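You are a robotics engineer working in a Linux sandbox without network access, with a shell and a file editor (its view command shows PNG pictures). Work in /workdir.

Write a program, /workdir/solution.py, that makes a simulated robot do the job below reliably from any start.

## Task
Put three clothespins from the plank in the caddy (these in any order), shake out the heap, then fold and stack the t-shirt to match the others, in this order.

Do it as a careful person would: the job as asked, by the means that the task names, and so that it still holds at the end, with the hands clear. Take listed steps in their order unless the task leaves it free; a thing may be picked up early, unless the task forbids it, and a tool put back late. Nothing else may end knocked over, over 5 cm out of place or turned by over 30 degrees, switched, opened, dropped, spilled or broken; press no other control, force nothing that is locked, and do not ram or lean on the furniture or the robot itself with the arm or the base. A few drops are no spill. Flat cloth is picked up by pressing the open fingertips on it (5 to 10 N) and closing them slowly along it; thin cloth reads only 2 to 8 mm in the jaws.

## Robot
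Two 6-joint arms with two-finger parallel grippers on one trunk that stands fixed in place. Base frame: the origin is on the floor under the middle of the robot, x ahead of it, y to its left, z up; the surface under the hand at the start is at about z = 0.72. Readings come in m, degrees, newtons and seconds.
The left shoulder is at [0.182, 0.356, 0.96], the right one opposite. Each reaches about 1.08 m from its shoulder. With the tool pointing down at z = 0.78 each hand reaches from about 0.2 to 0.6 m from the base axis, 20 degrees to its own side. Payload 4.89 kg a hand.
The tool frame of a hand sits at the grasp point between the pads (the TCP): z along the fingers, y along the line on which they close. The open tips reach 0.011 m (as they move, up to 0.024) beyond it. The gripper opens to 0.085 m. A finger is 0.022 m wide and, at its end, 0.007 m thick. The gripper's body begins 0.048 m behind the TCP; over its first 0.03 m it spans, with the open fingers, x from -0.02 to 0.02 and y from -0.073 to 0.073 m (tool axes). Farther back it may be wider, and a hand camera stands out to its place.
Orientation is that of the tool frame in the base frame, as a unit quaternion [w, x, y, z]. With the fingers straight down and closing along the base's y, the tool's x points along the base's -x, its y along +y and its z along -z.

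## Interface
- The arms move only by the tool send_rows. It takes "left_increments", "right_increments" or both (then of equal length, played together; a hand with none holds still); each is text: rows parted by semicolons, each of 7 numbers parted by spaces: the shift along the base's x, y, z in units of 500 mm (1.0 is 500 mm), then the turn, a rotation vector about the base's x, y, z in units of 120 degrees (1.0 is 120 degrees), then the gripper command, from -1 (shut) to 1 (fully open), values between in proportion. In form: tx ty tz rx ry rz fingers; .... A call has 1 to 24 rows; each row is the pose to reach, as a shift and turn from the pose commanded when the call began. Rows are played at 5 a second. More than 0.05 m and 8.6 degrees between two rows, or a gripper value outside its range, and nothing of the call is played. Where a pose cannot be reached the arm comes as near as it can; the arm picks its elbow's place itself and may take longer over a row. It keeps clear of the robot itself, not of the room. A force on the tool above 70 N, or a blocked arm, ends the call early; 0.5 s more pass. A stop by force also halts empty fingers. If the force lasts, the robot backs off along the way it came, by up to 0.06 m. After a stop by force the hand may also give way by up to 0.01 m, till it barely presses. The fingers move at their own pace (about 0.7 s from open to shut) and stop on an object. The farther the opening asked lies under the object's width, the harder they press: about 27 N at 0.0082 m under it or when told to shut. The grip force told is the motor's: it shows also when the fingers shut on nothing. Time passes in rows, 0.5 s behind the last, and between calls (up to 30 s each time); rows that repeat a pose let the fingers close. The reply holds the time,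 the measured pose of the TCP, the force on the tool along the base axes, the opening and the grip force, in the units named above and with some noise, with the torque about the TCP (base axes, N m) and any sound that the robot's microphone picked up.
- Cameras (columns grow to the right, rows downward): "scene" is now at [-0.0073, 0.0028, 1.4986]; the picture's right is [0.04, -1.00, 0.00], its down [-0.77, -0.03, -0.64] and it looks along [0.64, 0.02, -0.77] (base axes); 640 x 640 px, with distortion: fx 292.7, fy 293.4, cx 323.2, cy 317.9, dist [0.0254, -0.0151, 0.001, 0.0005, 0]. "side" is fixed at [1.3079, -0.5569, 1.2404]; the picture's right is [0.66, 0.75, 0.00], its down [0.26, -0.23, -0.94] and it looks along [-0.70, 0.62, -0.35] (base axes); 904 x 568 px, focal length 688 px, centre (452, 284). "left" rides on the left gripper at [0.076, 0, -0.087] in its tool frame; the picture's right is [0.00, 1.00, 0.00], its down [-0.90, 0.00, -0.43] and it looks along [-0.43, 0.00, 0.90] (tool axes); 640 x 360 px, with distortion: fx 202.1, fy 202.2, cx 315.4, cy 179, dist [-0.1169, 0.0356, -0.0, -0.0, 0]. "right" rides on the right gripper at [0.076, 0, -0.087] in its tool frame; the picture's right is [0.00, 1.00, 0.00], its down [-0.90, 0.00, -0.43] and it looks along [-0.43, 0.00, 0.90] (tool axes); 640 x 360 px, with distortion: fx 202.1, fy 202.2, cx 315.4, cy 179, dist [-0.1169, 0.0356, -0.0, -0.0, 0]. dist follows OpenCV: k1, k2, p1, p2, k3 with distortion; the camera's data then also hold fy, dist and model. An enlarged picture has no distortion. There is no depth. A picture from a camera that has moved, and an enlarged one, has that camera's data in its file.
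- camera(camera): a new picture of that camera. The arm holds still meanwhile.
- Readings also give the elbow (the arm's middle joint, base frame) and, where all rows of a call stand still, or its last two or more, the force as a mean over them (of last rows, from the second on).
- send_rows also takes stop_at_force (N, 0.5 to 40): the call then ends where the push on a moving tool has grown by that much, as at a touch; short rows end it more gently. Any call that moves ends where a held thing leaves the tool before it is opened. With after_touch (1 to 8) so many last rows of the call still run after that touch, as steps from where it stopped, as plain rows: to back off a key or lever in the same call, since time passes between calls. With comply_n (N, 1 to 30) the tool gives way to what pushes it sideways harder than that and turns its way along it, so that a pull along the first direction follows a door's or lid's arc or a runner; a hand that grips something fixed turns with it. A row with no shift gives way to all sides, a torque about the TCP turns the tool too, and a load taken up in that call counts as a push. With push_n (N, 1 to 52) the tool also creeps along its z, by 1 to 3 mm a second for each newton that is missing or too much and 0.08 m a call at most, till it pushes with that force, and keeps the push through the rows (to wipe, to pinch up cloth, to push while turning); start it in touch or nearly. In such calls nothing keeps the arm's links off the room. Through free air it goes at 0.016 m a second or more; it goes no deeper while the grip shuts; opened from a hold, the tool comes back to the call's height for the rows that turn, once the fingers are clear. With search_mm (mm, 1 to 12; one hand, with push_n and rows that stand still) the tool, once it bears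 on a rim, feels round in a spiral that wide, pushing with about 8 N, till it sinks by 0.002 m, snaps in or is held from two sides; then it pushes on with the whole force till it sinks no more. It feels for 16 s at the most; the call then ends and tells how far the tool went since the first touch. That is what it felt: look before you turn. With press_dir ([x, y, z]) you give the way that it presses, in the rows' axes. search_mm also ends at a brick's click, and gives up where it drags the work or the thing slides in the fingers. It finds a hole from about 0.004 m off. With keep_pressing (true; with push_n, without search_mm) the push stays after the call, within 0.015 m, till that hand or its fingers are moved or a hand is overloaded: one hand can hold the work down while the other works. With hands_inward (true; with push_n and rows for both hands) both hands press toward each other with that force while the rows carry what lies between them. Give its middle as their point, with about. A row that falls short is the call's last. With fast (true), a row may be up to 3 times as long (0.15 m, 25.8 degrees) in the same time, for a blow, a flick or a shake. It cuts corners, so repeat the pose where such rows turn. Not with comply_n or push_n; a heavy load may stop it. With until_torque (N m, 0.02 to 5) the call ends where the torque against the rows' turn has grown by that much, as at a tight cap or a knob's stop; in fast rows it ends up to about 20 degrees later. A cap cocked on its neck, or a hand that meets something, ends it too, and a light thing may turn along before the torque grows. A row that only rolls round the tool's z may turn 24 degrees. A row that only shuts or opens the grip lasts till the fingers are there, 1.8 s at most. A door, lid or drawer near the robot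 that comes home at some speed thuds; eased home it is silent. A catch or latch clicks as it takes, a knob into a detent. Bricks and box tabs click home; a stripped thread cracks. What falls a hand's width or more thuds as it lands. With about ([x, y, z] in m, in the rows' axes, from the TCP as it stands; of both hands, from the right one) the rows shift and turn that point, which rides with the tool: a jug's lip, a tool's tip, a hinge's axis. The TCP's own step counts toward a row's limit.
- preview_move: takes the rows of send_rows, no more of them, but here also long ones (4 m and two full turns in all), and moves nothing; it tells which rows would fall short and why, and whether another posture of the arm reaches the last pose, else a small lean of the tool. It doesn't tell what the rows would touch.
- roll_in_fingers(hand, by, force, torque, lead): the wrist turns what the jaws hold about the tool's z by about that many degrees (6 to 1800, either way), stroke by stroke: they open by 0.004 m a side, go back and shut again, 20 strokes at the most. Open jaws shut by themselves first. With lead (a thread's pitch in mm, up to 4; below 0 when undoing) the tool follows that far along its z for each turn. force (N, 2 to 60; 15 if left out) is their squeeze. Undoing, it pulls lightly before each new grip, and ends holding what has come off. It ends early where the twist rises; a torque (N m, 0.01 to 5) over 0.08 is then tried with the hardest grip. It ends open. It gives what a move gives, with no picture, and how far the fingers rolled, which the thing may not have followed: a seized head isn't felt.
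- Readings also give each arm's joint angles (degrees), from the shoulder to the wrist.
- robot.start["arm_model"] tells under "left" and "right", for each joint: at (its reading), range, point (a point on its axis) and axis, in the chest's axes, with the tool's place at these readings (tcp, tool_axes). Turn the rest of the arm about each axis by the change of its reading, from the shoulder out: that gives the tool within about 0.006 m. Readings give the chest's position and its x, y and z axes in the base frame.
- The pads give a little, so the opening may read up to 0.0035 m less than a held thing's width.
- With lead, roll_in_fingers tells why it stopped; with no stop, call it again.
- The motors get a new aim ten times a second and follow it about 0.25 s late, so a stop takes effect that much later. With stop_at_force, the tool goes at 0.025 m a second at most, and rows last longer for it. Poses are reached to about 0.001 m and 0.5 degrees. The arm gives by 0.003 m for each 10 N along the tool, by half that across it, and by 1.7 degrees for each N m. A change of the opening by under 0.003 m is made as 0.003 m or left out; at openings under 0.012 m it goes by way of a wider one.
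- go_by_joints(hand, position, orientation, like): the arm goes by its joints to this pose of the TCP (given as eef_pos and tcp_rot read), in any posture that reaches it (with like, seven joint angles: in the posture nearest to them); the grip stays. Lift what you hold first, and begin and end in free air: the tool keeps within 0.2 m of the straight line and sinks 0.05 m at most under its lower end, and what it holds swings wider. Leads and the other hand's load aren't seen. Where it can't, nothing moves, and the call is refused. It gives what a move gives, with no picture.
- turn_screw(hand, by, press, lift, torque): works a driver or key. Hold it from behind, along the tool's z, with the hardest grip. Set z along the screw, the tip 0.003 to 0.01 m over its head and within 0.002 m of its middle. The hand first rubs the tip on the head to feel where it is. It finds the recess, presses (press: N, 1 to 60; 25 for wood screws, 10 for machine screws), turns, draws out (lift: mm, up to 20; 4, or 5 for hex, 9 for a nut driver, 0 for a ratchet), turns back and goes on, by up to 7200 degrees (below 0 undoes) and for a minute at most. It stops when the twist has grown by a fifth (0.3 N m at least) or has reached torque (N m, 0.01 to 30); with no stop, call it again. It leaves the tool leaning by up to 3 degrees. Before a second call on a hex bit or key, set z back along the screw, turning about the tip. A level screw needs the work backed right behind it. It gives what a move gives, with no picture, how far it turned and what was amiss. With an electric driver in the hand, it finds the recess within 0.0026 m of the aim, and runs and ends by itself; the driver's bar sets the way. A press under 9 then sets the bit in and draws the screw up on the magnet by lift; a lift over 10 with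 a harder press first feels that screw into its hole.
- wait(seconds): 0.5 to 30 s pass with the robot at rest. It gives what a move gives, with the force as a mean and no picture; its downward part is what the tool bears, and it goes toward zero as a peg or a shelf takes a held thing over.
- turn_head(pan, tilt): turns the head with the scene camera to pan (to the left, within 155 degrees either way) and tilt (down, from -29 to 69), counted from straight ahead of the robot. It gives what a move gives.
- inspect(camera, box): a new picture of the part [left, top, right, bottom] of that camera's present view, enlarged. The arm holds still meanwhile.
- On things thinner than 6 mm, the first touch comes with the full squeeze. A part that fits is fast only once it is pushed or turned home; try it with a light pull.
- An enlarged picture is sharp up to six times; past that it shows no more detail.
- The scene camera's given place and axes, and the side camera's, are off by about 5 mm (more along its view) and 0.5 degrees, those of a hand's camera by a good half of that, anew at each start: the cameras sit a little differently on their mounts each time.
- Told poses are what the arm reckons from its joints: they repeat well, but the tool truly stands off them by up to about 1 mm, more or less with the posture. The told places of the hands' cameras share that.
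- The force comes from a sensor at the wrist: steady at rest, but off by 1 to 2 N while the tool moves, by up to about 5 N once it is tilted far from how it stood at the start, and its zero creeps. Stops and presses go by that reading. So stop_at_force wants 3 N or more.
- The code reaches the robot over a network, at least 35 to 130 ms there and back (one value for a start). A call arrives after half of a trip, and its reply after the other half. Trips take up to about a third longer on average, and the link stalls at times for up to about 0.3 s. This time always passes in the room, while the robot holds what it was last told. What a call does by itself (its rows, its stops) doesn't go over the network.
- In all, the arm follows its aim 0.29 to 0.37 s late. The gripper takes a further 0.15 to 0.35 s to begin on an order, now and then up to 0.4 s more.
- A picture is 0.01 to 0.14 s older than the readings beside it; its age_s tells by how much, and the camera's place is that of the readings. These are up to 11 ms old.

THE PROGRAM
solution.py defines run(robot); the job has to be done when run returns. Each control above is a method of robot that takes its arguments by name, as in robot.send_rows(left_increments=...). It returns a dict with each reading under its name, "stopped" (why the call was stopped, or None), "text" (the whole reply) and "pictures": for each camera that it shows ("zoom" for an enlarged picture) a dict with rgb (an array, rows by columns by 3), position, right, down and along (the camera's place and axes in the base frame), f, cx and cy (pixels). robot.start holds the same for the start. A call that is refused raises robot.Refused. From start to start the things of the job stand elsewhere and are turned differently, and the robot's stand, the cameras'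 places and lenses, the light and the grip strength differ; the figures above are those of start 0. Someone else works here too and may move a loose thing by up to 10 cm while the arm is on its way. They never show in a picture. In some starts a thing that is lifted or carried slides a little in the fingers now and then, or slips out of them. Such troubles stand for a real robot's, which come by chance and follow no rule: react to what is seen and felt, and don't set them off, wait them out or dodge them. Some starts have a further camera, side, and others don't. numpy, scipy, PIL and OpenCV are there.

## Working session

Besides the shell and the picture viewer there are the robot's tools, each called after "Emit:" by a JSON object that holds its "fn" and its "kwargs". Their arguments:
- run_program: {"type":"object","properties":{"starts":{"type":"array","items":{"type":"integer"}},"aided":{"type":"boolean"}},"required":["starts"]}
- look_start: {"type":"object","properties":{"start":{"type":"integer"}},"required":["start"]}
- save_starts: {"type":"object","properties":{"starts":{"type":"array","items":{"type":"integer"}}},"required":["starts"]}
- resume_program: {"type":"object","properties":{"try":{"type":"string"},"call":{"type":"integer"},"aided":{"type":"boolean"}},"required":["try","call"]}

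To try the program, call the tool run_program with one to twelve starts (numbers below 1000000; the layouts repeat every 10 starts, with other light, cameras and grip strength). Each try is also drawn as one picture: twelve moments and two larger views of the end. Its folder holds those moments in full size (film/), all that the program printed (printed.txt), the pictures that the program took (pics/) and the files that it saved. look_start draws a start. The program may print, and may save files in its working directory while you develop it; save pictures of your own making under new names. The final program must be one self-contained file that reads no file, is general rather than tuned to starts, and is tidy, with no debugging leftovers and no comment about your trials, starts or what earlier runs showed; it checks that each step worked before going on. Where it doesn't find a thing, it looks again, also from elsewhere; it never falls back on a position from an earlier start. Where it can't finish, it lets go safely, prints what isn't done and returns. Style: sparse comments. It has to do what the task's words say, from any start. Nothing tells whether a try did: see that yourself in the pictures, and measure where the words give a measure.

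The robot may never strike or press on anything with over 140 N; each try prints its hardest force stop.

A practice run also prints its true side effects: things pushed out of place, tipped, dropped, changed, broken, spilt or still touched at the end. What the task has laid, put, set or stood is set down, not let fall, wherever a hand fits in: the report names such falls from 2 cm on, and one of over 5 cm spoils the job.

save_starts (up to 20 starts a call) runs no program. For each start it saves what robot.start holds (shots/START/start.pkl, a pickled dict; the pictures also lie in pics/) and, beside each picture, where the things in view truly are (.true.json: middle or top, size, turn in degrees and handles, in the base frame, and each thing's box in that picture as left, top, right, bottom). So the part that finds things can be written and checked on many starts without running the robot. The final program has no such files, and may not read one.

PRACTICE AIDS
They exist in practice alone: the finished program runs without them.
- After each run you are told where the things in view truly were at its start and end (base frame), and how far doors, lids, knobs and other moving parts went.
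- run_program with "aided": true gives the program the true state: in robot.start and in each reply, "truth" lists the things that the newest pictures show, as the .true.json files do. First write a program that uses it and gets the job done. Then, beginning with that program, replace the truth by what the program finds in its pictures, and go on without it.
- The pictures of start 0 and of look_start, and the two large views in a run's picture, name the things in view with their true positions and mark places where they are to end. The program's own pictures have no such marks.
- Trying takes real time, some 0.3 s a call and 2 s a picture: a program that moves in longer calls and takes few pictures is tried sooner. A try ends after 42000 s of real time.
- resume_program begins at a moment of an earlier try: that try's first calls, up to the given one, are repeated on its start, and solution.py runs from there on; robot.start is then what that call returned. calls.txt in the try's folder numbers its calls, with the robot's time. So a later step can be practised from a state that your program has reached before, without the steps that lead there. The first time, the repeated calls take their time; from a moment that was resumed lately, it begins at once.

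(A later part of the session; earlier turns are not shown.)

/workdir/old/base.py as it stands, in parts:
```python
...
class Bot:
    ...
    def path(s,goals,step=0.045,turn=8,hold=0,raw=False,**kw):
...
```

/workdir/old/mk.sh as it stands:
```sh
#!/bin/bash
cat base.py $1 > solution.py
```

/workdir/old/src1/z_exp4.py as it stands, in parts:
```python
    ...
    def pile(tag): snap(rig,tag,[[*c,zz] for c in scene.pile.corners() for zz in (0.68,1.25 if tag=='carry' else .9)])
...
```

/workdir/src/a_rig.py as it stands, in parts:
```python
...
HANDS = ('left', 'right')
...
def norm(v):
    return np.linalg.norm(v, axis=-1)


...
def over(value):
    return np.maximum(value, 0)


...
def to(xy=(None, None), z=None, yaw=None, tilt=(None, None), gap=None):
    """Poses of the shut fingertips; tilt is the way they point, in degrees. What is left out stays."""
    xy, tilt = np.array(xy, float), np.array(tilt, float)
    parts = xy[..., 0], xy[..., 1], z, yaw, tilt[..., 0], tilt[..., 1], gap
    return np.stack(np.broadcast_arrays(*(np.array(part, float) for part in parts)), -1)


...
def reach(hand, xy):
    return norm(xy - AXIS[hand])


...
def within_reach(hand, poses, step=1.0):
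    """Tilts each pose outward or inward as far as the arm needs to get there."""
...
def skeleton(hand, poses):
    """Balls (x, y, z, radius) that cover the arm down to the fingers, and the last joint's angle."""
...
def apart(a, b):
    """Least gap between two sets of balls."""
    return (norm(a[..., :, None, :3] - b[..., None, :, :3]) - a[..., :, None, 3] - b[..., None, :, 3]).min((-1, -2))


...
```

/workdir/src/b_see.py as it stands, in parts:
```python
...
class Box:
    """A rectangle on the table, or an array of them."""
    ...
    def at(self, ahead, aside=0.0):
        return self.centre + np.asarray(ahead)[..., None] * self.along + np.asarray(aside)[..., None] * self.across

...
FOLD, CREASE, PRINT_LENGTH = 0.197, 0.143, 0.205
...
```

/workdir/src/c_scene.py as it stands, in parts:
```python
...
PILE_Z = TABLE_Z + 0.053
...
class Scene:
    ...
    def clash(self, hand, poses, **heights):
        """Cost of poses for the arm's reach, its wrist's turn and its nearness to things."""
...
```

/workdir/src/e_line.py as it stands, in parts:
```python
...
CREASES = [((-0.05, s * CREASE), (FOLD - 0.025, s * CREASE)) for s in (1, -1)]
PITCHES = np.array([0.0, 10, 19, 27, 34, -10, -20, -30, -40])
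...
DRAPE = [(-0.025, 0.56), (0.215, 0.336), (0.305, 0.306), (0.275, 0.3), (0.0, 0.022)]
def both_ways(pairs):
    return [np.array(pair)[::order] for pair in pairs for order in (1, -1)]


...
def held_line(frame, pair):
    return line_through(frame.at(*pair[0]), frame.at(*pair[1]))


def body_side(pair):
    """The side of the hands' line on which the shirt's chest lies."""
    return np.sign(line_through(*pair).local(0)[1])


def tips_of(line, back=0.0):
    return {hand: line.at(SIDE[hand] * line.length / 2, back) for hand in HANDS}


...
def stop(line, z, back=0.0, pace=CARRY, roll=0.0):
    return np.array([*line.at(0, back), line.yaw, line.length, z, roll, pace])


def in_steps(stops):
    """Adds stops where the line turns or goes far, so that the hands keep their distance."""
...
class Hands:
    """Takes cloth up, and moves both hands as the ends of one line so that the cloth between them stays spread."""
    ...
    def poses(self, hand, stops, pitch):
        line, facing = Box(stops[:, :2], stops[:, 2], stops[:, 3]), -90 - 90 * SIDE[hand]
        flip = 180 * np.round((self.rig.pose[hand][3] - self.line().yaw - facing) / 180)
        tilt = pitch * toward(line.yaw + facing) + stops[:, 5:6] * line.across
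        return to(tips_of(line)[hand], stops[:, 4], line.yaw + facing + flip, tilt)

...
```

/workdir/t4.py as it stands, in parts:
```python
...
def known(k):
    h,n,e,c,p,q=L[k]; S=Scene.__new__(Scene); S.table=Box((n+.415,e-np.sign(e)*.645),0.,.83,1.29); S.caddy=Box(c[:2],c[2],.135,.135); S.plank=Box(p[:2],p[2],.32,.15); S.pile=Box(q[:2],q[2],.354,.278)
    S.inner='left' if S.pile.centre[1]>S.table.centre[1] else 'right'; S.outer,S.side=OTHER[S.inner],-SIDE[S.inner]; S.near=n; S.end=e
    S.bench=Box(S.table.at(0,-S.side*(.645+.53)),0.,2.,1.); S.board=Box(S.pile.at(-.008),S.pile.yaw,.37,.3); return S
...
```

View /workdir/v/m.jpg

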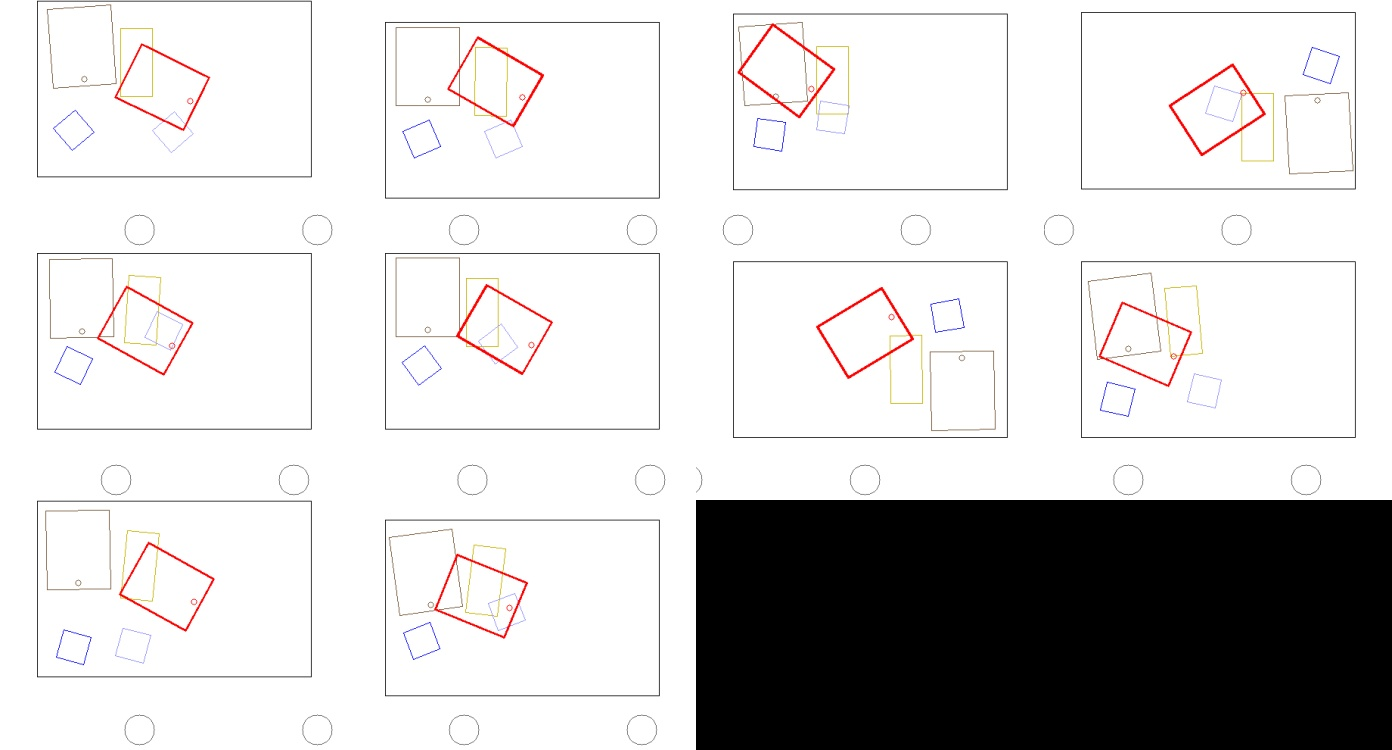

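```bash
cd /workdir && cat > /tmp/t8.py <<'E'
import sys; sys.path.insert(0,'/workdir')
from t4 import *
class R: pass
def ev(S,pile,pair):
    rig=R(); rig.pose={'left':to((.6,.2),1,-90,(0,0),0),'right':to((.6,-.2),1,90,(0,0),0)}; H=Hands(rig,S); S.pile=pile
    line,side=held_line(Box(pile.at(-.013),pile.yaw),pair*[1,.131/CREASE]),body_side(pair); line.length+=.015
    stops=np.array([stop(line,PILE_Z+.62,side*DRAPE[0][0])]+[stop(line,PILE_Z-.005+z,side*b,.04,22*side*(b==0)) for b,z in DRAPE]); stops=in_steps(stops)
    cs,bs,ts=[],[],[]
    for h in HANDS:
        w=np.array([H.poses(h,stops,p) for p in PITCHES]); p=within_reach(h,w.reshape(-1,7),2.5).reshape(w.shape)
        cs.append(S.clash(h,p).max(1)); bs.append(skeleton(h,p)[0]); ts.append(norm(p[...,4:6]))
    gap=np.array([apart(l,bs[1]).min(1) for l in bs[0]])
    cost=cs[0][:,None]+cs[1]+1000*over(.06-gap)+8000*over(.02-gap); i,j=np.unravel_index(cost.argmin(),cost.shape)
    tips=[tips_of(line,b) for b in (0,side*.305)]
    return cost.min(),gap[i,j],PITCHES[i],PITCHES[j],ts[0][i].max(),ts[1][j].max(),ts[1][j][-1],[reach(S.outer,t[S.outer]) for t in tips],side
S=known(0); S.caddy=Box((.4,.9),0,.135,.135)
for yaw in (0,15,30,45,60):
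  for xy in ((.6,.40),(.6,.45),(.68,.36),(.68,.41),(.68,.46),(.76,.36),(.76,.42)):
    P=Box(xy,yaw,.354,.278); r=[ev(S,P,p) for p in both_ways(CREASES)[1::2]]
    print(yaw,xy,' | '.join('c%4.0f gap %.3f p %3d %3d tilt %2d %2d end %2d R %.2f %.2f s%d'%(*x[:7],*x[7],x[8]) for x in r))
E
python /tmp/t8.py
```

```text
0 (0.6, 0.4) c1870 gap 0.026 p  19 -20 tilt 30 90 end 45 R 1.06 0.80 s-1 | c 547 gap 0.023 p   0   0 tilt 29 75 end 22 R 0.83 1.10 s1
0 (0.6, 0.45) c2825 gap 0.020 p  19 -20 tilt 33 91 end 60 R 1.11 0.84 s-1 | c1541 gap 0.016 p  19 -20 tilt 29 74 end 29 R 0.88 1.14 s1
0 (0.68, 0.36) c1852 gap 0.024 p  34 -20 tilt 41 91 end 50 R 1.06 0.82 s-1 | c 574 gap 0.005 p  34 -10 tilt 41 74 end 24 R 0.85 1.10 s1
0 (0.68, 0.41) c2778 gap 0.030 p   0 -10 tilt 40 89 end 61 R 1.11 0.86 s-1 | c1579 gap 0.003 p  27 -10 tilt 40 74 end 24 R 0.89 1.14 s1
0 (0.68, 0.46) c3707 gap 0.028 p -10 -10 tilt 41 89 end 61 R 1.15 0.89 s-1 | c2509 gap 0.017 p  10   0 tilt 40 77 end 22 R 0.93 1.19 s1
0 (0.76, 0.36) c2921 gap -0.004 p  19 -20 tilt 51 90 end 60 R 1.11 0.87 s-1 | c1697 gap -0.018 p  34 -10 tilt 56 73 end 24 R 0.90 1.14 s1
0 (0.76, 0.42) c3974 gap 0.001 p -20   0 tilt 51 90 end 62 R 1.16 0.92 s-1 | c2915 gap -0.026 p  34 -20 tilt 53 75 end 31 R 0.95 1.19 s1
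15 (0.6, 0.4) c1014 gap 0.030 p   0 -20 tilt 25 91 end 33 R 1.03 0.82 s-1 | c 325 gap 0.033 p  34 -40 tilt 33 62 end 40 R 0.84 1.06 s1
15 (0.6, 0.45) c1979 gap 0.023 p -10 -20 tilt 27 91 end 55 R 1.07 0.86 s-1 | c 547 gap 0.025 p  10 -20 tilt 32 74 end 29 R 0.88 1.11 s1
15 (0.68, 0.36) c 932 gap 0.054 p   0 -20 tilt 35 92 end 36 R 1.03 0.84 s-1 | c 272 gap 0.048 p  34 -40 tilt 46 61 end 36 R 0.86 1.06 s1
15 (0.68, 0.41) c1839 gap 0.058 p -10 -20 tilt 34 90 end 55 R 1.07 0.88 s-1 | c 401 gap 0.044 p  34 -20 tilt 45 75 end 28 R 0.90 1.10 s1
15 (0.68, 0.46) c2783 gap 0.052 p -10 -20 tilt 37 90 end 60 R 1.12 0.92 s-1 | c1412 gap 0.034 p  34 -20 tilt 44 73 end 29 R 0.94 1.15 s1
15 (0.76, 0.36) c1733 gap 0.024 p -20 -20 tilt 44 91 end 54 R 1.07 0.90 s-1 | c 304 gap 0.034 p  34 -20 tilt 60 72 end 27 R 0.92 1.10 s1
15 (0.76, 0.42) c2799 gap 0.019 p -30 -20 tilt 47 89 end 61 R 1.12 0.94 s-1 | c1435 gap 0.033 p  34 -20 tilt 57 75 end 30 R 0.96 1.15 s1
30 (0.6, 0.4) c 303 gap 0.023 p -20 -40 tilt 29 87 end 21 R 0.99 0.85 s-1 | c 224 gap 0.063 p  10 -30 tilt 36 48 end 28 R 0.86 1.01 s1
30 (0.6, 0.45) c 989 gap 0.038 p -20 -30 tilt 29 90 end 38 R 1.03 0.89 s-1 | c 260 gap 0.063 p  10 -40 tilt 35 59 end 31 R 0.90 1.06 s1
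30 (0.68, 0.36) c 200 gap 0.040 p -20 -40 tilt 29 87 end 25 R 0.99 0.88 s-1 | c 164 gap 0.069 p  10 -40 tilt 46 52 end 26 R 0.89 1.01 s1
30 (0.68, 0.41) c 830 gap 0.052 p -20 -30 tilt 29 91 end 39 R 1.03 0.91 s-1 | c 199 gap 0.071 p  10 -40 tilt 46 60 end 28 R 0.92 1.06 s1
30 (0.68, 0.46) c1768 gap 0.057 p -20 -30 tilt 32 91 end 53 R 1.08 0.95 s-1 | c 301 gap 0.053 p   0 -20 tilt 47 75 end 28 R 0.96 1.10 s1
30 (0.76, 0.36) c 699 gap 0.038 p -20 -30 tilt 37 92 end 41 R 1.03 0.94 s-1 | c 140 gap 0.062 p  10 -40 tilt 61 65 end 26 R 0.95 1.05 s1
30 (0.76, 0.42) c1751 gap 0.063 p -20 -30 tilt 39 90 end 59 R 1.08 0.98 s-1 | c 279 gap 0.067 p  19 -30 tilt 60 80 end 32 R 0.99 1.10 s1
45 (0.6, 0.4) c 155 gap 0.030 p -20 -40 tilt 29 69 end 20 R 0.95 0.89 s-1 | c 115 gap 0.065 p   0 -30 tilt 35 55 end 19 R 0.89 0.97 s1
45 (0.6, 0.45) c 221 gap 0.023 p -20 -40 tilt 29 87 end 28 R 1.00 0.93 s-1 | c 152 gap 0.061 p -10 -40 tilt 36 65 end 21 R 0.93 1.01 s1
45 (0.68, 0.36) c  35 gap 0.060 p -20  27 tilt 29 71 end 34 R 0.95 0.92 s-1 | c  29 gap 0.074 p -10  34 tilt 48 61 end 40 R 0.92 0.96 s1
45 (0.68, 0.41) c  93 gap 0.056 p -20 -30 tilt 29 88 end 34 R 0.99 0.96 s-1 | c  71 gap 0.069 p -10 -20 tilt 48 70 end 23 R 0.95 1.01 s1
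45 (0.68, 0.46) c 736 gap 0.039 p -30 -40 tilt 37 91 end 46 R 1.04 0.99 s-1 | c 107 gap 0.060 p -20  10 tilt 50 87 end 30 R 0.99 1.05 s1
45 (0.76, 0.36) c  17 gap 0.060 p -20   0 tilt 32 87 end 36 R 0.99 0.98 s-1 | c   5 gap 0.066 p -10  34 tilt 65 78 end 40 R 0.98 1.00 s1
45 (0.76, 0.42) c 738 gap 0.070 p -20 -40 tilt 34 90 end 53 R 1.04 1.02 s-1 | c 137 gap 0.056 p -10  34 tilt 63 91 end 40 R 1.02 1.05 s1
60 (0.6, 0.4) c  64 gap 0.018 p -30  34 tilt 37 58 end 40 R 0.91 0.94 s-1 | c   5 gap 0.070 p -10 -10 tilt 37 65 end 18 R 0.93 0.92 s1
60 (0.6, 0.45) c 231 gap -0.001 p -40  34 tilt 45 71 end 40 R 0.96 0.98 s-1 | c  17 gap 0.060 p -20  27 tilt 39 73 end 34 R 0.97 0.96 s1
60 (0.68, 0.36) c   5 gap 0.077 p -20  27 tilt 29 59 end 34 R 0.92 0.97 s-1 | c   5 gap 0.091 p -20  34 tilt 50 72 end 40 R 0.96 0.92 s1
60 (0.68, 0.41) c   5 gap 0.071 p -20  27 tilt 29 71 end 34 R 0.96 1.00 s-1 | c  11 gap 0.075 p -20  27 tilt 50 87 end 37 R 0.99 0.96 s1
60 (0.68, 0.46) c  22 gap 0.062 p -20  27 tilt 29 86 end 36 R 1.00 1.04 s-1 | c 341 gap 0.085 p -20  34 tilt 51 92 end 45 R 1.03 1.00 s1
60 (0.76, 0.36) c   5 gap 0.083 p -20  27 tilt 31 69 end 34 R 0.96 1.03 s-1 | c 179 gap 0.134 p   0  27 tilt 60 92 end 43 R 1.02 0.96 s1
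60 (0.76, 0.42) c  26 gap 0.082 p -20  27 tilt 32 86 end 37 R 1.01 1.07 s-1 | c 957 gap 0.063 p -20  27 tilt 65 90 end 57 R 1.06 1.01 s1
```

```bash
cd /workdir && ls -la . src && wc -l src/*.py && cat mk.sh && cat src/a_rig.py
```

```text
.:
total 136
drwxr-xr-x 10 agent agent  4096 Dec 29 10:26 .
drwxr-xr-x 22 root  root   4096 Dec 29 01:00 ..
drwxr-xr-x  2 agent agent  4096 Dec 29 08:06 __pycache__
-rw-r--r--  1 agent agent   564 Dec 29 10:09 ld.py
-rw-r--r--  1 agent agent  1309 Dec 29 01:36 lib.py
-rwxr-xr-x  1 agent agent    55 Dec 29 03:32 mk.sh
-rw-r--r--  1 agent agent  6056 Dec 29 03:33 mock.py
-rw-r--r--  1 agent agent   719 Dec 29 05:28 mock2.py
-rw-r--r--  1 agent agent   650 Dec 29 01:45 mont.py
drwxr-xr-x  4 agent agent  4096 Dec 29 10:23 old
-rw-r--r--  1 agent agent  8394 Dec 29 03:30 oldbase.py
-rw-r--r--  1 agent agent  1198 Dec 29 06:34 orth.py
drwxr-xr-x  2 agent agent  4096 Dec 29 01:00 pics
drwxr-xr-x 55 agent agent  4096 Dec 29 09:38 runs
drwxr-xr-x 22 agent agent  4096 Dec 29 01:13 shots
-rw-r--r--  1 agent agent 48043 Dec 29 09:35 solution.py
drwxr-xr-x  2 agent agent  4096 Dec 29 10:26 src
drwxr-xr-x  3 agent agent  4096 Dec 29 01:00 start0
-rw-r--r--  1 agent agent  2320 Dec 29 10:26 t4.py
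drwxr-xr-x  2 agent agent  4096 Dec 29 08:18 v

src:
total 104
drwxr-xr-x  2 agent agent  4096 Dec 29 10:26 .
drwxr-xr-x 10 agent agent  4096 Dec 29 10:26 ..
-rw-r--r--  1 agent agent 11171 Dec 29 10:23 a_rig.py
-rw-r--r--  1 agent agent 11440 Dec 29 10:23 b_see.py
-rw-r--r--  1 agent agent  5304 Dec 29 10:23 c_scene.py
-rw-r--r--  1 agent agent 13386 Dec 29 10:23 d_pins.py
-rw-r--r--  1 agent agent  8253 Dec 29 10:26 e_line.py
-rw-r--r--  1 agent agent  6580 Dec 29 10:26 f_pile.py
-rw-r--r--  1 agent agent 14364 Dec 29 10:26 g_shirt.py
-rw-r--r--  1 agent agent   740 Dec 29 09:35 layouts.py
-rw-r--r--  1 agent agent  3190 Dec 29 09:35 x_debug.py
-rw-r--r--  1 agent agent   978 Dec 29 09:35 z_test1.py
  267 src/a_rig.py
  238 src/b_see.py
  108 src/c_scene.py
  235 src/d_pins.py
  163 src/e_line.py
  109 src/f_pile.py
  243 src/g_shirt.py
    6 src/layouts.py
   62 src/x_debug.py
   21 src/z_test1.py
 1452 total
#!/bin/bash
cd /workdir/src; cat "$@" > ../solution.py
"""Clothespins into the caddy; then the t-shirt is shaken out, folded and put on its pile."""
import itertools

import cv2
import numpy as np
from scipy.spatial.transform import Rotation

HANDS = ('left', 'right')
SIDE = {'left': 1, 'right': -1}
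OTHER = {'left': 'right', 'right': 'left'}
AXIS = {hand: np.array([0.06, 0.42 * SIDE[hand]]) for hand in HANDS}
SHOULDER_Z, TABLE_Z = 0.96, 0.72
TIP, OPEN = 0.024, 0.085
UP = np.array([0.0, 0.0, 1.0])
DOWN = Rotation.from_matrix(np.diag([-1.0, 1.0, -1.0]))
TRAVEL, CARRY, LAY, FINE = 0.125, 0.085, 0.05, 0.025


class Trouble(Exception):
    """A step did not work."""


def norm(v):
    return np.linalg.norm(v, axis=-1)


def dot(a, b):
    return (a * b).sum(-1)


def over(value):
    return np.maximum(value, 0)


def unit(v):
    return v / np.maximum(norm(v), 1e-9)[..., None]


def heading(v):
    return np.degrees(np.arctan2(v[..., 1], v[..., 0]))


def toward(degrees):
    return np.stack([np.cos(np.radians(degrees)), np.sin(np.radians(degrees))], -1)


def sine(degrees):
    return np.sin(np.radians(degrees))


def left_of(v):
    return np.stack([-v[..., 1], v[..., 0]], -1)


def wrap(degrees, period=360):
    return (degrees + period / 2) % period - period / 2


def at_height(xy, z):
    return np.concatenate([xy, np.broadcast_to(z, xy.shape[:-1])[..., None]], -1)


def combinations(*values):
    return [a.ravel().astype(float) for a in np.meshgrid(*values, indexing='ij')]


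def to(xy=(None, None), z=None, yaw=None, tilt=(None, None), gap=None):
    """Poses of the shut fingertips; tilt is the way they point, in degrees. What is left out stays."""
    xy, tilt = np.array(xy, float), np.array(tilt, float)
    parts = xy[..., 0], xy[..., 1], z, yaw, tilt[..., 0], tilt[..., 1], gap
    return np.stack(np.broadcast_arrays(*(np.array(part, float) for part in parts)), -1)


def finger_axis(tilt):
    angle = np.radians(norm(tilt))[..., None]
    return np.concatenate([unit(tilt) * np.sin(angle), -np.cos(angle)], -1)


def rotation(pose):
    lean = Rotation.from_rotvec([pose[5], -pose[4], 0], degrees=True)
    return lean * Rotation.from_euler('z', pose[3], degrees=True) * DOWN


def tcp(pose):
    return pose[:3] - TIP * finger_axis(pose[4:6])


def reach(hand, xy):
    return norm(xy - AXIS[hand])


def natural_yaw(hand, yaw, xy):
    """The same yaw, counted the way that the wrist turns to it."""
    radial = heading(xy - AXIS[hand]) + 9 * SIDE[hand]
    return radial + wrap(yaw - radial)


def arm_plane(hand, xy):
    aside = np.degrees(np.arcsin(0.134 / np.maximum(reach(hand, xy), 0.135)))
    return toward(heading(xy - AXIS[hand]) + SIDE[hand] * aside)


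def wrist_of(hand, tip, tilt):
    """The last two joints, the arm's plane, and the span from shoulder to wrist, which may be 0.13 to 0.817 m."""
    axis = finger_axis(tilt)
    flange = tip - (0.242 + TIP) * axis
    ahead = arm_plane(hand, flange[..., :2])
    wrist = flange - 0.1 * unit(np.cross(axis, at_height(left_of(ahead), 0)))
    out = dot(wrist[..., :2] - AXIS[hand], ahead)
    return flange, wrist, ahead, np.hypot(out, wrist[..., 2] - SHOULDER_Z) * np.sign(out + 0.05)


def strain(hand, tip, tilt):
    span = wrist_of(hand, tip, tilt)[3]
    return 1500 * over(span - 0.79) + 20000 * over(span - 0.811) + 6000 * over(0.17 - span)


def within_reach(hand, poses, step=1.0):
    """Tilts each pose outward or inward as far as the arm needs to get there."""
    extra = np.arange(-45.0, 140, step)
    tilts = poses[:, None, 4:6] + extra[:, None] * arm_plane(hand, poses[:, None, :2])
    best = (np.abs(extra) + strain(hand, poses[:, None, :3], tilts)).argmin(1)
    poses = poses.copy()
    poses[:, 4:6] = tilts[np.arange(len(poses)), best]
    return poses


def skeleton(hand, poses):
    """Balls (x, y, z, radius) that cover the arm down to the fingers, and the last joint's angle."""
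    tip, axis = poses[..., :3], finger_axis(poses[..., 4:6])
    flange, wrist, ahead, span = wrist_of(hand, tip, poses[..., 4:6])
    level = at_height(toward(poses[..., 3]), 0)
    front = level - (dot(level, axis) / (1 - axis[..., 2]))[..., None] * (axis - UP)
    side = np.cross(front, axis)
    shoulder = at_height(AXIS[hand], SHOULDER_Z) + 0 * tip
    span = np.clip(span, 0.1, 0.816)
    rise = np.arcsin(np.clip((wrist[..., 2] - SHOULDER_Z) / span, -1, 1)) + np.arccos((0.027 + span ** 2) / (0.85 * span))
    elbow = shoulder + 0.425 * at_height(ahead * np.cos(rise)[..., None], np.sin(rise))
    offset = -0.134 * SIDE[hand] * at_height(left_of(ahead), 0)
    palm, camera = tip - 0.085 * axis, tip - 0.111 * axis - 0.076 * front
    links = [(shoulder - 0.2 * UP, shoulder, 0.08, 3), (shoulder + offset, elbow + offset, 0.065, 6), (elbow, wrist - offset, 0.055, 6),
             (wrist - offset / 2, wrist, 0.05, 2), (flange, tip - 0.125 * axis, 0.045, 4),
             (palm - 0.045 * side, palm + 0.045 * side, 0.022, 4), (camera, camera, 0.028, 1)]
    balls = [at_height(a + share * (b - a), radius) for a, b, radius, count in links for share in np.linspace(0, 1, count)]
    last = unit(flange - wrist)
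    twist = np.degrees(np.arctan2(dot(np.cross(front, last), axis), dot(last, front)))
    wanted = poses[..., 3] - heading(ahead)
    return np.stack(balls, -2), wanted + wrap(twist - wanted)


def apart(a, b):
    """Least gap between two sets of balls."""
    return (norm(a[..., :, None, :3] - b[..., None, :, :3]) - a[..., :, None, 3] - b[..., None, :, 3]).min((-1, -2))


class Rig:
    """Both arms, moved along straight legs between poses."""

    def __init__(self, robot):
        self.robot, self.read = robot, robot.start
        self.sent = {hand: self.measured(hand) for hand in HANDS}
        self.pose = {hand: pose.copy() for hand, pose in self.sent.items()}
        self.unsure = set()

    def measured(self, hand):
        w, x, y, z = self.read[hand + '_tcp_rot']
        turn = Rotation.from_quat([x, y, z, w])
        axis = turn.apply(UP)
        tip = np.array(self.read[hand + '_eef_pos']) + TIP * axis
        tilt = unit(axis[:2]) * np.degrees(np.arccos(np.clip(-axis[2], -1, 1)))
        yaw = (Rotation.from_rotvec([tilt[1], -tilt[0], 0], degrees=True).inv() * turn * DOWN).as_rotvec(degrees=True)[2]
        gap = 0 if self.read[hand + '_gripper_force'] > 1.5 else self.gap(hand)
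        return to(tip[:2], tip[2], natural_yaw(hand, yaw, tip[:2]), tilt, gap)

    def gap(self, hand):
        return self.read[hand + '_finger_gap']

    def force(self, hand):
        return np.array(self.read[hand + '_force'], float)

    def holds(self, hand):
        return self.pose[hand][6] == 0 and self.gap(hand) > 0.0012

    def picture(self, camera, box=None):
        if box:
            return self.robot.inspect(camera=camera, box=box)['pictures']['zoom']
        return self.robot.camera(camera=camera)['pictures'][camera]

    def rows(self, legs, scale):
        """Each leg gives poses by hand, and may give its 'pace' (m a row) or its least number of 'rows'."""
        now, last, rows = dict(self.pose), dict(self.sent), []
        for leg in legs:
            aim = {h: np.where(np.isnan(leg[h]), now[h], leg[h]) if h in leg else now[h] for h in HANDS}
            count = leg.get('rows', 1)
            for h in HANDS:
                change = aim[h] - now[h]
                count = max(count, norm(change[:3]) / leg.get('pace', TRAVEL), (abs(change[3]) + norm(change[4:6])) / 22)
            share = np.linspace(0, 1, int(np.ceil(count - 1e-6)) + 1)[1:, None]
            path = {h: within_reach(h, now[h] + share * (aim[h] - now[h])) if h in leg
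                    else np.tile(last[h], (len(share), 1)) for h in HANDS}
            for i in range(len(share)):
                size = max(max((rotation(path[h][i]) * rotation(last[h]).inv()).magnitude() / 0.135,
                               norm(tcp(path[h][i]) - tcp(last[h])) / 0.046) for h in HANDS)
                parts = max(int(np.ceil(size / scale)), 1)
                for part in range(1, parts + 1):
                    between = {h: last[h] + part / parts * (path[h][i] - last[h]) for h in HANDS}
                    rows.append({h: np.append(between[h][:6], aim[h][6]) for h in HANDS})
                last = rows[-1]
            now = aim
        return rows, now

    def move(self, *legs, touch=None, press=None):
        """Plays the legs, pressing with a force or until a touch (N); tells whether it touched."""
        hands = [h for h in HANDS if any(h in leg for leg in legs)]
        options = {'stop_at_force': touch} if touch else {'push_n': press} if press else {'fast': True}
        rows, self.pose = self.rows(legs, 3 if 'fast' in options else 1)
        planned = dict(self.sent)
        for first in range(0, len(rows), 24):
            batch = rows[first:first + 24]
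            start = planned if press else self.sent
            text = {h + '_increments': '; '.join(self.row_text(start[h], row[h]) for row in batch) for h in hands}
            try:
                self.read = self.robot.send_rows(**text, **options)
            except self.robot.Refused as refusal:
                self.pose = {h: pose.copy() for h, pose in self.sent.items()}
                raise Trouble(str(refusal))
            planned, stopped = batch[-1], self.read['stopped']
            for h in hands:
                self.keep_track(h, planned[h], bool(stopped or press))
            if stopped:
                if touch and 'left the tool' not in stopped:
                    return True
                raise Trouble(stopped)
        return False

    def keep_track(self, hand, aim, astray):
        """Rows count from the pose last commanded, which after a stop or a press has to be read off."""
        found = self.measured(hand)
        found[3], found[6] = aim[3] + wrap(found[3] - aim[3]), aim[6]
        free = hand in self.unsure and norm(self.force(hand)) < 3
        self.sent[hand] = found if astray or free or norm(found[:3] - aim[:3]) > 0.02 else aim
        if astray:
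            self.pose[hand] = found.copy()
            self.unsure.add(hand)
        elif free:
            self.unsure.discard(hand)

    @staticmethod
    def row_text(start, pose):
        turn = (rotation(pose) * rotation(start).inv()).as_rotvec(degrees=True)
        values = [*(tcp(pose) - tcp(start)) / 0.5, *turn / 120, np.clip(2 * pose[6] / OPEN - 1, -1, 1)]
        return ' '.join('%.5f' % value for value in values)

    def nearest_yaw(self, hand, yaw, xy, period=180):
        """Of the yaws that are alike, the one that is quickest to turn to and that the wrist allows at xy."""
        options = wrap(yaw, period) + np.arange(-360, 361, period)
        twist = np.abs(options - heading(arm_plane(hand, xy)))
        return options[(np.abs(options - self.pose[hand][3]) + 20 * over(twist - 115)).argmin()]

    def travel(self, hand, pose, clear=TABLE_Z + 0.12):
        """Legs that go up, across and down to a pose."""
        now, high = self.pose[hand], pose.copy()
        high[2] = max(pose[2], clear)
        legs = [{hand: to(z=clear), 'pace': LAY}] if now[2] < clear - 0.01 else []
        return legs + [{hand: high}] + ([{hand: pose, 'pace': LAY}] if pose[2] < clear else [])
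```

```bash
cd /workdir && cat src/b_see.py
```

```text
def project(picture, points):
    offset = points - np.array(picture['position'])
    depth = np.maximum(offset @ np.array(picture['along']), 1e-3)
    x, y = offset @ np.array(picture['right']) / depth, offset @ np.array(picture['down']) / depth
    if picture.get('dist') is not None:
        k1, k2, p1, p2, k3 = picture['dist']
        r2 = np.minimum(x * x + y * y, 6)
        scale = 1 + r2 * (k1 + r2 * (k2 + r2 * k3))
        x, y = x * scale + 2 * p1 * x * y + p2 * (r2 + 2 * x * x), y * scale + p1 * (r2 + 2 * y * y) + 2 * p2 * x * y
    return np.stack([picture['f'] * x + picture['cx'], picture.get('fy', picture['f']) * y + picture['cy']], -1)


def ratio(colours, a, b):
    return np.log((colours[..., a] + 4) / (colours[..., b] + 4))


def disc(size):
    return cv2.getStructuringElement(cv2.MORPH_ELLIPSE, (size | 1, size | 1))


def morph(mask, operation, size):
    return cv2.morphologyEx(mask.astype(np.uint8), operation, disc(int(size))) > 0


def blobs(mask, least):
    """Connected parts of at least so many cells, the largest first."""
    count, labels, stats, _ = cv2.connectedComponentsWithStats(mask.astype(np.uint8))
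    order = sorted(range(1, count), key=lambda i: -stats[i, cv2.CC_STAT_AREA])
    return [labels == i for i in order if stats[i, cv2.CC_STAT_AREA] >= least]


class Box:
    """A rectangle on the table, or an array of them."""

    def __init__(self, centre, yaw, length=0.0, width=0.0):
        self.centre, self.yaw, self.length, self.width = np.array(centre, float), yaw, length, width
        self.along = toward(yaw)
        self.across = left_of(self.along)

    def local(self, points):
        offset = points - self.centre
        return np.stack([dot(offset, self.along), dot(offset, self.across)], -1)

    def at(self, ahead, aside=0.0):
        return self.centre + np.asarray(ahead)[..., None] * self.along + np.asarray(aside)[..., None] * self.across

    def distance(self, points):
        """Below zero inside."""
        beyond = np.abs(self.local(points)) - [self.length / 2, self.width / 2]
        return norm(over(beyond)) + np.minimum(beyond.max(-1), 0)

    def rim(self, count=2):
        """Points round the outline, so many to a side."""
        steps = np.linspace(-1, 1, count)
        return np.array([self.at(a * self.length / 2, b * self.width / 2)
                         for a in steps for b in steps if max(abs(a), abs(b)) == 1])


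class Grid:
    """Cells over a box, for looking at pictures from straight above."""

    def __init__(self, box, cell, margin=0.0):
        self.box, self.cell, self.margin, self.yaw = box, cell, margin, box.yaw
        ahead, aside = (np.arange(-size / 2 - margin, size / 2 + margin, cell) for size in (box.length, box.width))
        self.xy = box.at(ahead[:, None], aside[None, :])

    def warp(self, picture, z):
        """The picture's colours on the cells at this height; black outside it."""
        pixels = np.clip(project(picture, at_height(self.xy, z)), -9, 9999).astype(np.float32)
        return cv2.remap(picture['rgb'], pixels[..., 0], pixels[..., 1], cv2.INTER_LINEAR).astype(np.float32)

    def match(self, layers, yaws, bias=0.0):
        """Best place and yaw for (image, template) layers, and its score."""
        best = (-np.inf, None)
        for yaw in yaws:
            response = bias
            for image, template in layers:
                size = len(template)
                turn = cv2.getRotationMatrix2D((size // 2, size // 2), float(yaw - self.yaw), 1)
                kernel = cv2.warpAffine(template, turn, (size, size))
                response = response + cv2.filter2D(image.astype(np.float32), -1, kernel, borderType=cv2.BORDER_CONSTANT)
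            cell = np.unravel_index(response.argmax(), response.shape)
            if response[cell] > best[0]:
                best = (response[cell], Box(self.xy[cell], float(yaw)))
        return best[1], best[0]


def mirrored(half):
    return np.array(half + [(ahead, -aside) for ahead, aside in half[::-1]])


def rectangle(length, width):
    return mirrored([(-length / 2, width / 2), (length / 2, width / 2)])


def inward(polygon, points):
    """How far points lie inside a polygon; below zero outside."""
    sides, offsets = np.roll(polygon, -1, 0) - polygon, points[..., None, :] - polygon
    share = np.clip(dot(offsets, sides) / dot(sides, sides), 0, 1)
    winding = wrap(np.roll(heading(offsets), 1, -1) - heading(offsets)).sum(-1)
    return norm(offsets - share[..., None] * sides).min(-1) * np.where(np.abs(winding) > 180, 1, -1)


def square_cells(radius, cell):
    steps = np.arange(-int(radius / cell), int(radius / cell) + 1) * cell
    return np.stack(np.meshgrid(steps, steps, indexing='ij'), -1)


def contrast(inside, outside):
    return (inside / inside.sum() - outside / outside.sum()).astype(np.float32)


def edge_template(polygon, cell, band):
    """Weighs a band inside the polygon's edge against one outside it."""
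    depth = inward(polygon, square_cells(norm(polygon).max() + band + cell, cell))
    weight = np.clip(depth / cell, -1, 1) * over(1 - np.abs(depth) / band)
    return contrast(over(weight), over(-weight))


def find_shape(feature, polygon, area, yaws, band=0.03, cell=0.002):
    """Fits a polygon to where feature(grid) is high, with its middle in the area; gives its frame and score."""
    radius, step = norm(polygon).max() + band, yaws[1] - yaws[0]
    for size in (band / 4, cell):
        grid = Grid(area, size, radius)
        found, score = grid.match([(feature(grid), edge_template(polygon, size, band))], yaws, -9.0 * (area.distance(grid.xy) > size))
        area, yaws = Box(found.centre, 0.0, band, band), found.yaw + step * np.linspace(-0.75, 0.75, 13)
    found.length, found.width = np.ptp(polygon, axis=0)
    return found, score


def redness(colours):
    """1 on the shirts' cloth, 0 on wood, a half where nothing is seen."""
    red, lit = ratio(colours, 0, 1), colours[..., 0] > 45
    wood = np.percentile(red[lit], 20) if lit.any() else 0
    return np.where(lit, np.clip((red - wood - 0.19) / 0.2, 0, 1), 0.5)


def blueness(colours):
    return np.clip((ratio(colours, 2, 0) - 0.1) / 0.25, 0, 1)


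def yellowness(colours):
    """High on the plank's wood, low on the table's, a half on anything else."""
    yellow = ratio(colours, 1, 2)
    wood = (redness(colours) < 0.4) & (blueness(colours) == 0)
    table = np.median(yellow[wood]) if wood.any() else 0
    return np.where(wood, np.clip((yellow - table) / 0.15, 0, 1), 0.5)


def tableness(colours):
    """High where it looks as in the grid's middle, or is a shirt; not a number where nothing is seen."""
    seen = morph(colours.sum(-1) > 0, cv2.MORPH_ERODE, 3)
    smooth = cv2.medianBlur(colours, 3)
    looks = np.dstack([np.log(smooth[..., 0] + 10) / 0.6, ratio(smooth, 0, 2) / 0.25])
    rows, columns = seen.shape
    middle = np.s_[rows // 3:2 * rows // 3, columns // 3:2 * columns // 3]
    wood = np.median(looks[middle][seen[middle]], 0) if seen[middle].any() else 0
    shirts = morph(morph(redness(colours) > 0.6, cv2.MORPH_OPEN, rows // 30), cv2.MORPH_DILATE, rows // 40)
    return np.where(seen, np.maximum(over(1 - norm(looks - wood)), 0.6 * shirts), np.nan)


FOLD, CREASE, PRINT_LENGTH = 0.197, 0.143, 0.205
SHIRT = mirrored([(-0.153, 0.02), (-0.171, 0.073), (-0.113, 0.19), (-0.033, 0.352), (0.103, 0.292), (0.096, 0.24), (0.468, 0.24)])
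HALF = np.minimum(SHIRT, [FOLD, 1])


def ink_of(colours, mask, cell):
    """How much darker than around it the cloth is where it is also less red, as lettering is and shadows are not."""
    cloth = morph(morph(mask, cv2.MORPH_CLOSE, 0.035 / cell), cv2.MORPH_ERODE, 0.015 / cell)
    usual = cv2.medianBlur(colours.astype(np.uint8), int(0.09 / cell) | 1).astype(np.float32)
    dark = 1 - colours[..., 0] / (usual[..., 0] + 1)
    return np.clip(dark / 0.3, 0, 1) * (cloth & (dark > 0.1) & (ratio(colours, 0, 1) < ratio(usual, 0, 1) - 0.02))


def find_print(grid, ink):
    """The frame of the line of lettering on the chest, either way up; None if it does not show."""
    cells = np.abs(square_cells(0.12, grid.cell))
    line = (cells[..., 0] < 0.014) & (cells[..., 1] < PRINT_LENGTH / 2)
    beside = (cells[..., 0] < 0.042) & (cells[..., 1] < PRINT_LENGTH / 2) & ~line
    frame, score = grid.match([(ink, contrast(line, beside))], np.arange(0, 180, 4))
    if score < 0.35:
        return None
    for _ in range(2):
        inside = (Box(frame.centre, frame.yaw, 0.036, PRINT_LENGTH + 0.03).distance(grid.xy) < 0) & (ink > 0)
        ahead, aside = frame.local(grid.xy[inside]).T
        slope, offset = np.polyfit(aside, ahead, 1, w=np.sqrt(ink[inside]))
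        middle = np.percentile(aside, [2, 98]).mean()
        frame = Box(frame.at(offset + slope * middle, middle), frame.yaw - np.degrees(slope))
    return frame


class Cloth:
    """The loose shirt as pictures show it. Its frame lies on the lettering and points to the hem."""

    def __init__(self, grid, pictures, z, free=True):
        self.grid, mask, ink = grid, False, 0
        for picture in pictures:
            colours = cv2.GaussianBlur(grid.warp(picture, z), (0, 0), 0.0024 / grid.cell)
            seen = morph(redness(colours) > 0.5, cv2.MORPH_OPEN, 3) & free
            mask, ink = mask | seen, np.maximum(ink, ink_of(colours, seen, grid.cell))
        parts = blobs(mask, 0.004 / grid.cell ** 2)
        if not parts:
            raise Trouble('the shirt is not in sight')
        self.mask = morph(parts[0], cv2.MORPH_CLOSE, 0.03 / grid.cell)
        self.points, self.chest = grid.xy[self.mask], find_print(grid, ink * self.mask)

    def overlap(self, frame, shape):
        inside, mask = inward(shape, frame.local(self.grid.xy[::3, ::3])) > 0, self.mask[::3, ::3]
        return (inside & mask).sum() / (inside | mask).sum()

    def pose(self):
        """The shirt's frame, which outline it has, and how well that fits."""
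        if self.chest:
            fits = [(Box(self.chest.centre, self.chest.yaw + turn), shape) for turn in (0, 180) for shape in (SHIRT, HALF)]
        else:
            coarse = Grid(self.grid.box, 4 * self.grid.cell, self.grid.margin)
            image = cv2.resize(self.mask.astype(np.float32), coarse.xy.shape[1::-1], interpolation=cv2.INTER_AREA)
            inside = inward(SHIRT, square_cells(0.53, coarse.cell)) > 0
            fits = [(coarse.match([(image - 0.3, inside.astype(np.float32))], np.arange(0, 360, 4))[0], SHIRT)]
        return max(((frame, shape, self.overlap(frame, shape)) for frame, shape in fits), key=lambda fit: fit[2])

    def ends(self, frame, axis, at, band=0.012):
        """Where the cloth begins and ends along one axis of a frame, at a place on the other."""
        local = frame.local(self.points)
        line = local[np.abs(local[:, 1 - axis] - at) < band, axis]
        return np.array([line.min(), line.max()]) if len(line) else np.zeros(2)

    def inset(self, xy, depth=0.018):
        """The nearest point that lies so deep within the cloth."""
        points = self.grid.xy[morph(self.mask, cv2.MORPH_ERODE, 2 * depth / self.grid.cell)]
        return points[norm(points - xy).argmin()] if len(points) else xy

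    def tip(self, scores):
        """The point with the highest score, and the way from it into the cloth."""
        tip = self.points[np.argsort(scores)[-6:]].mean(0)
        return tip, unit(self.points[norm(self.points - tip) < 0.07].mean(0) - tip)
```

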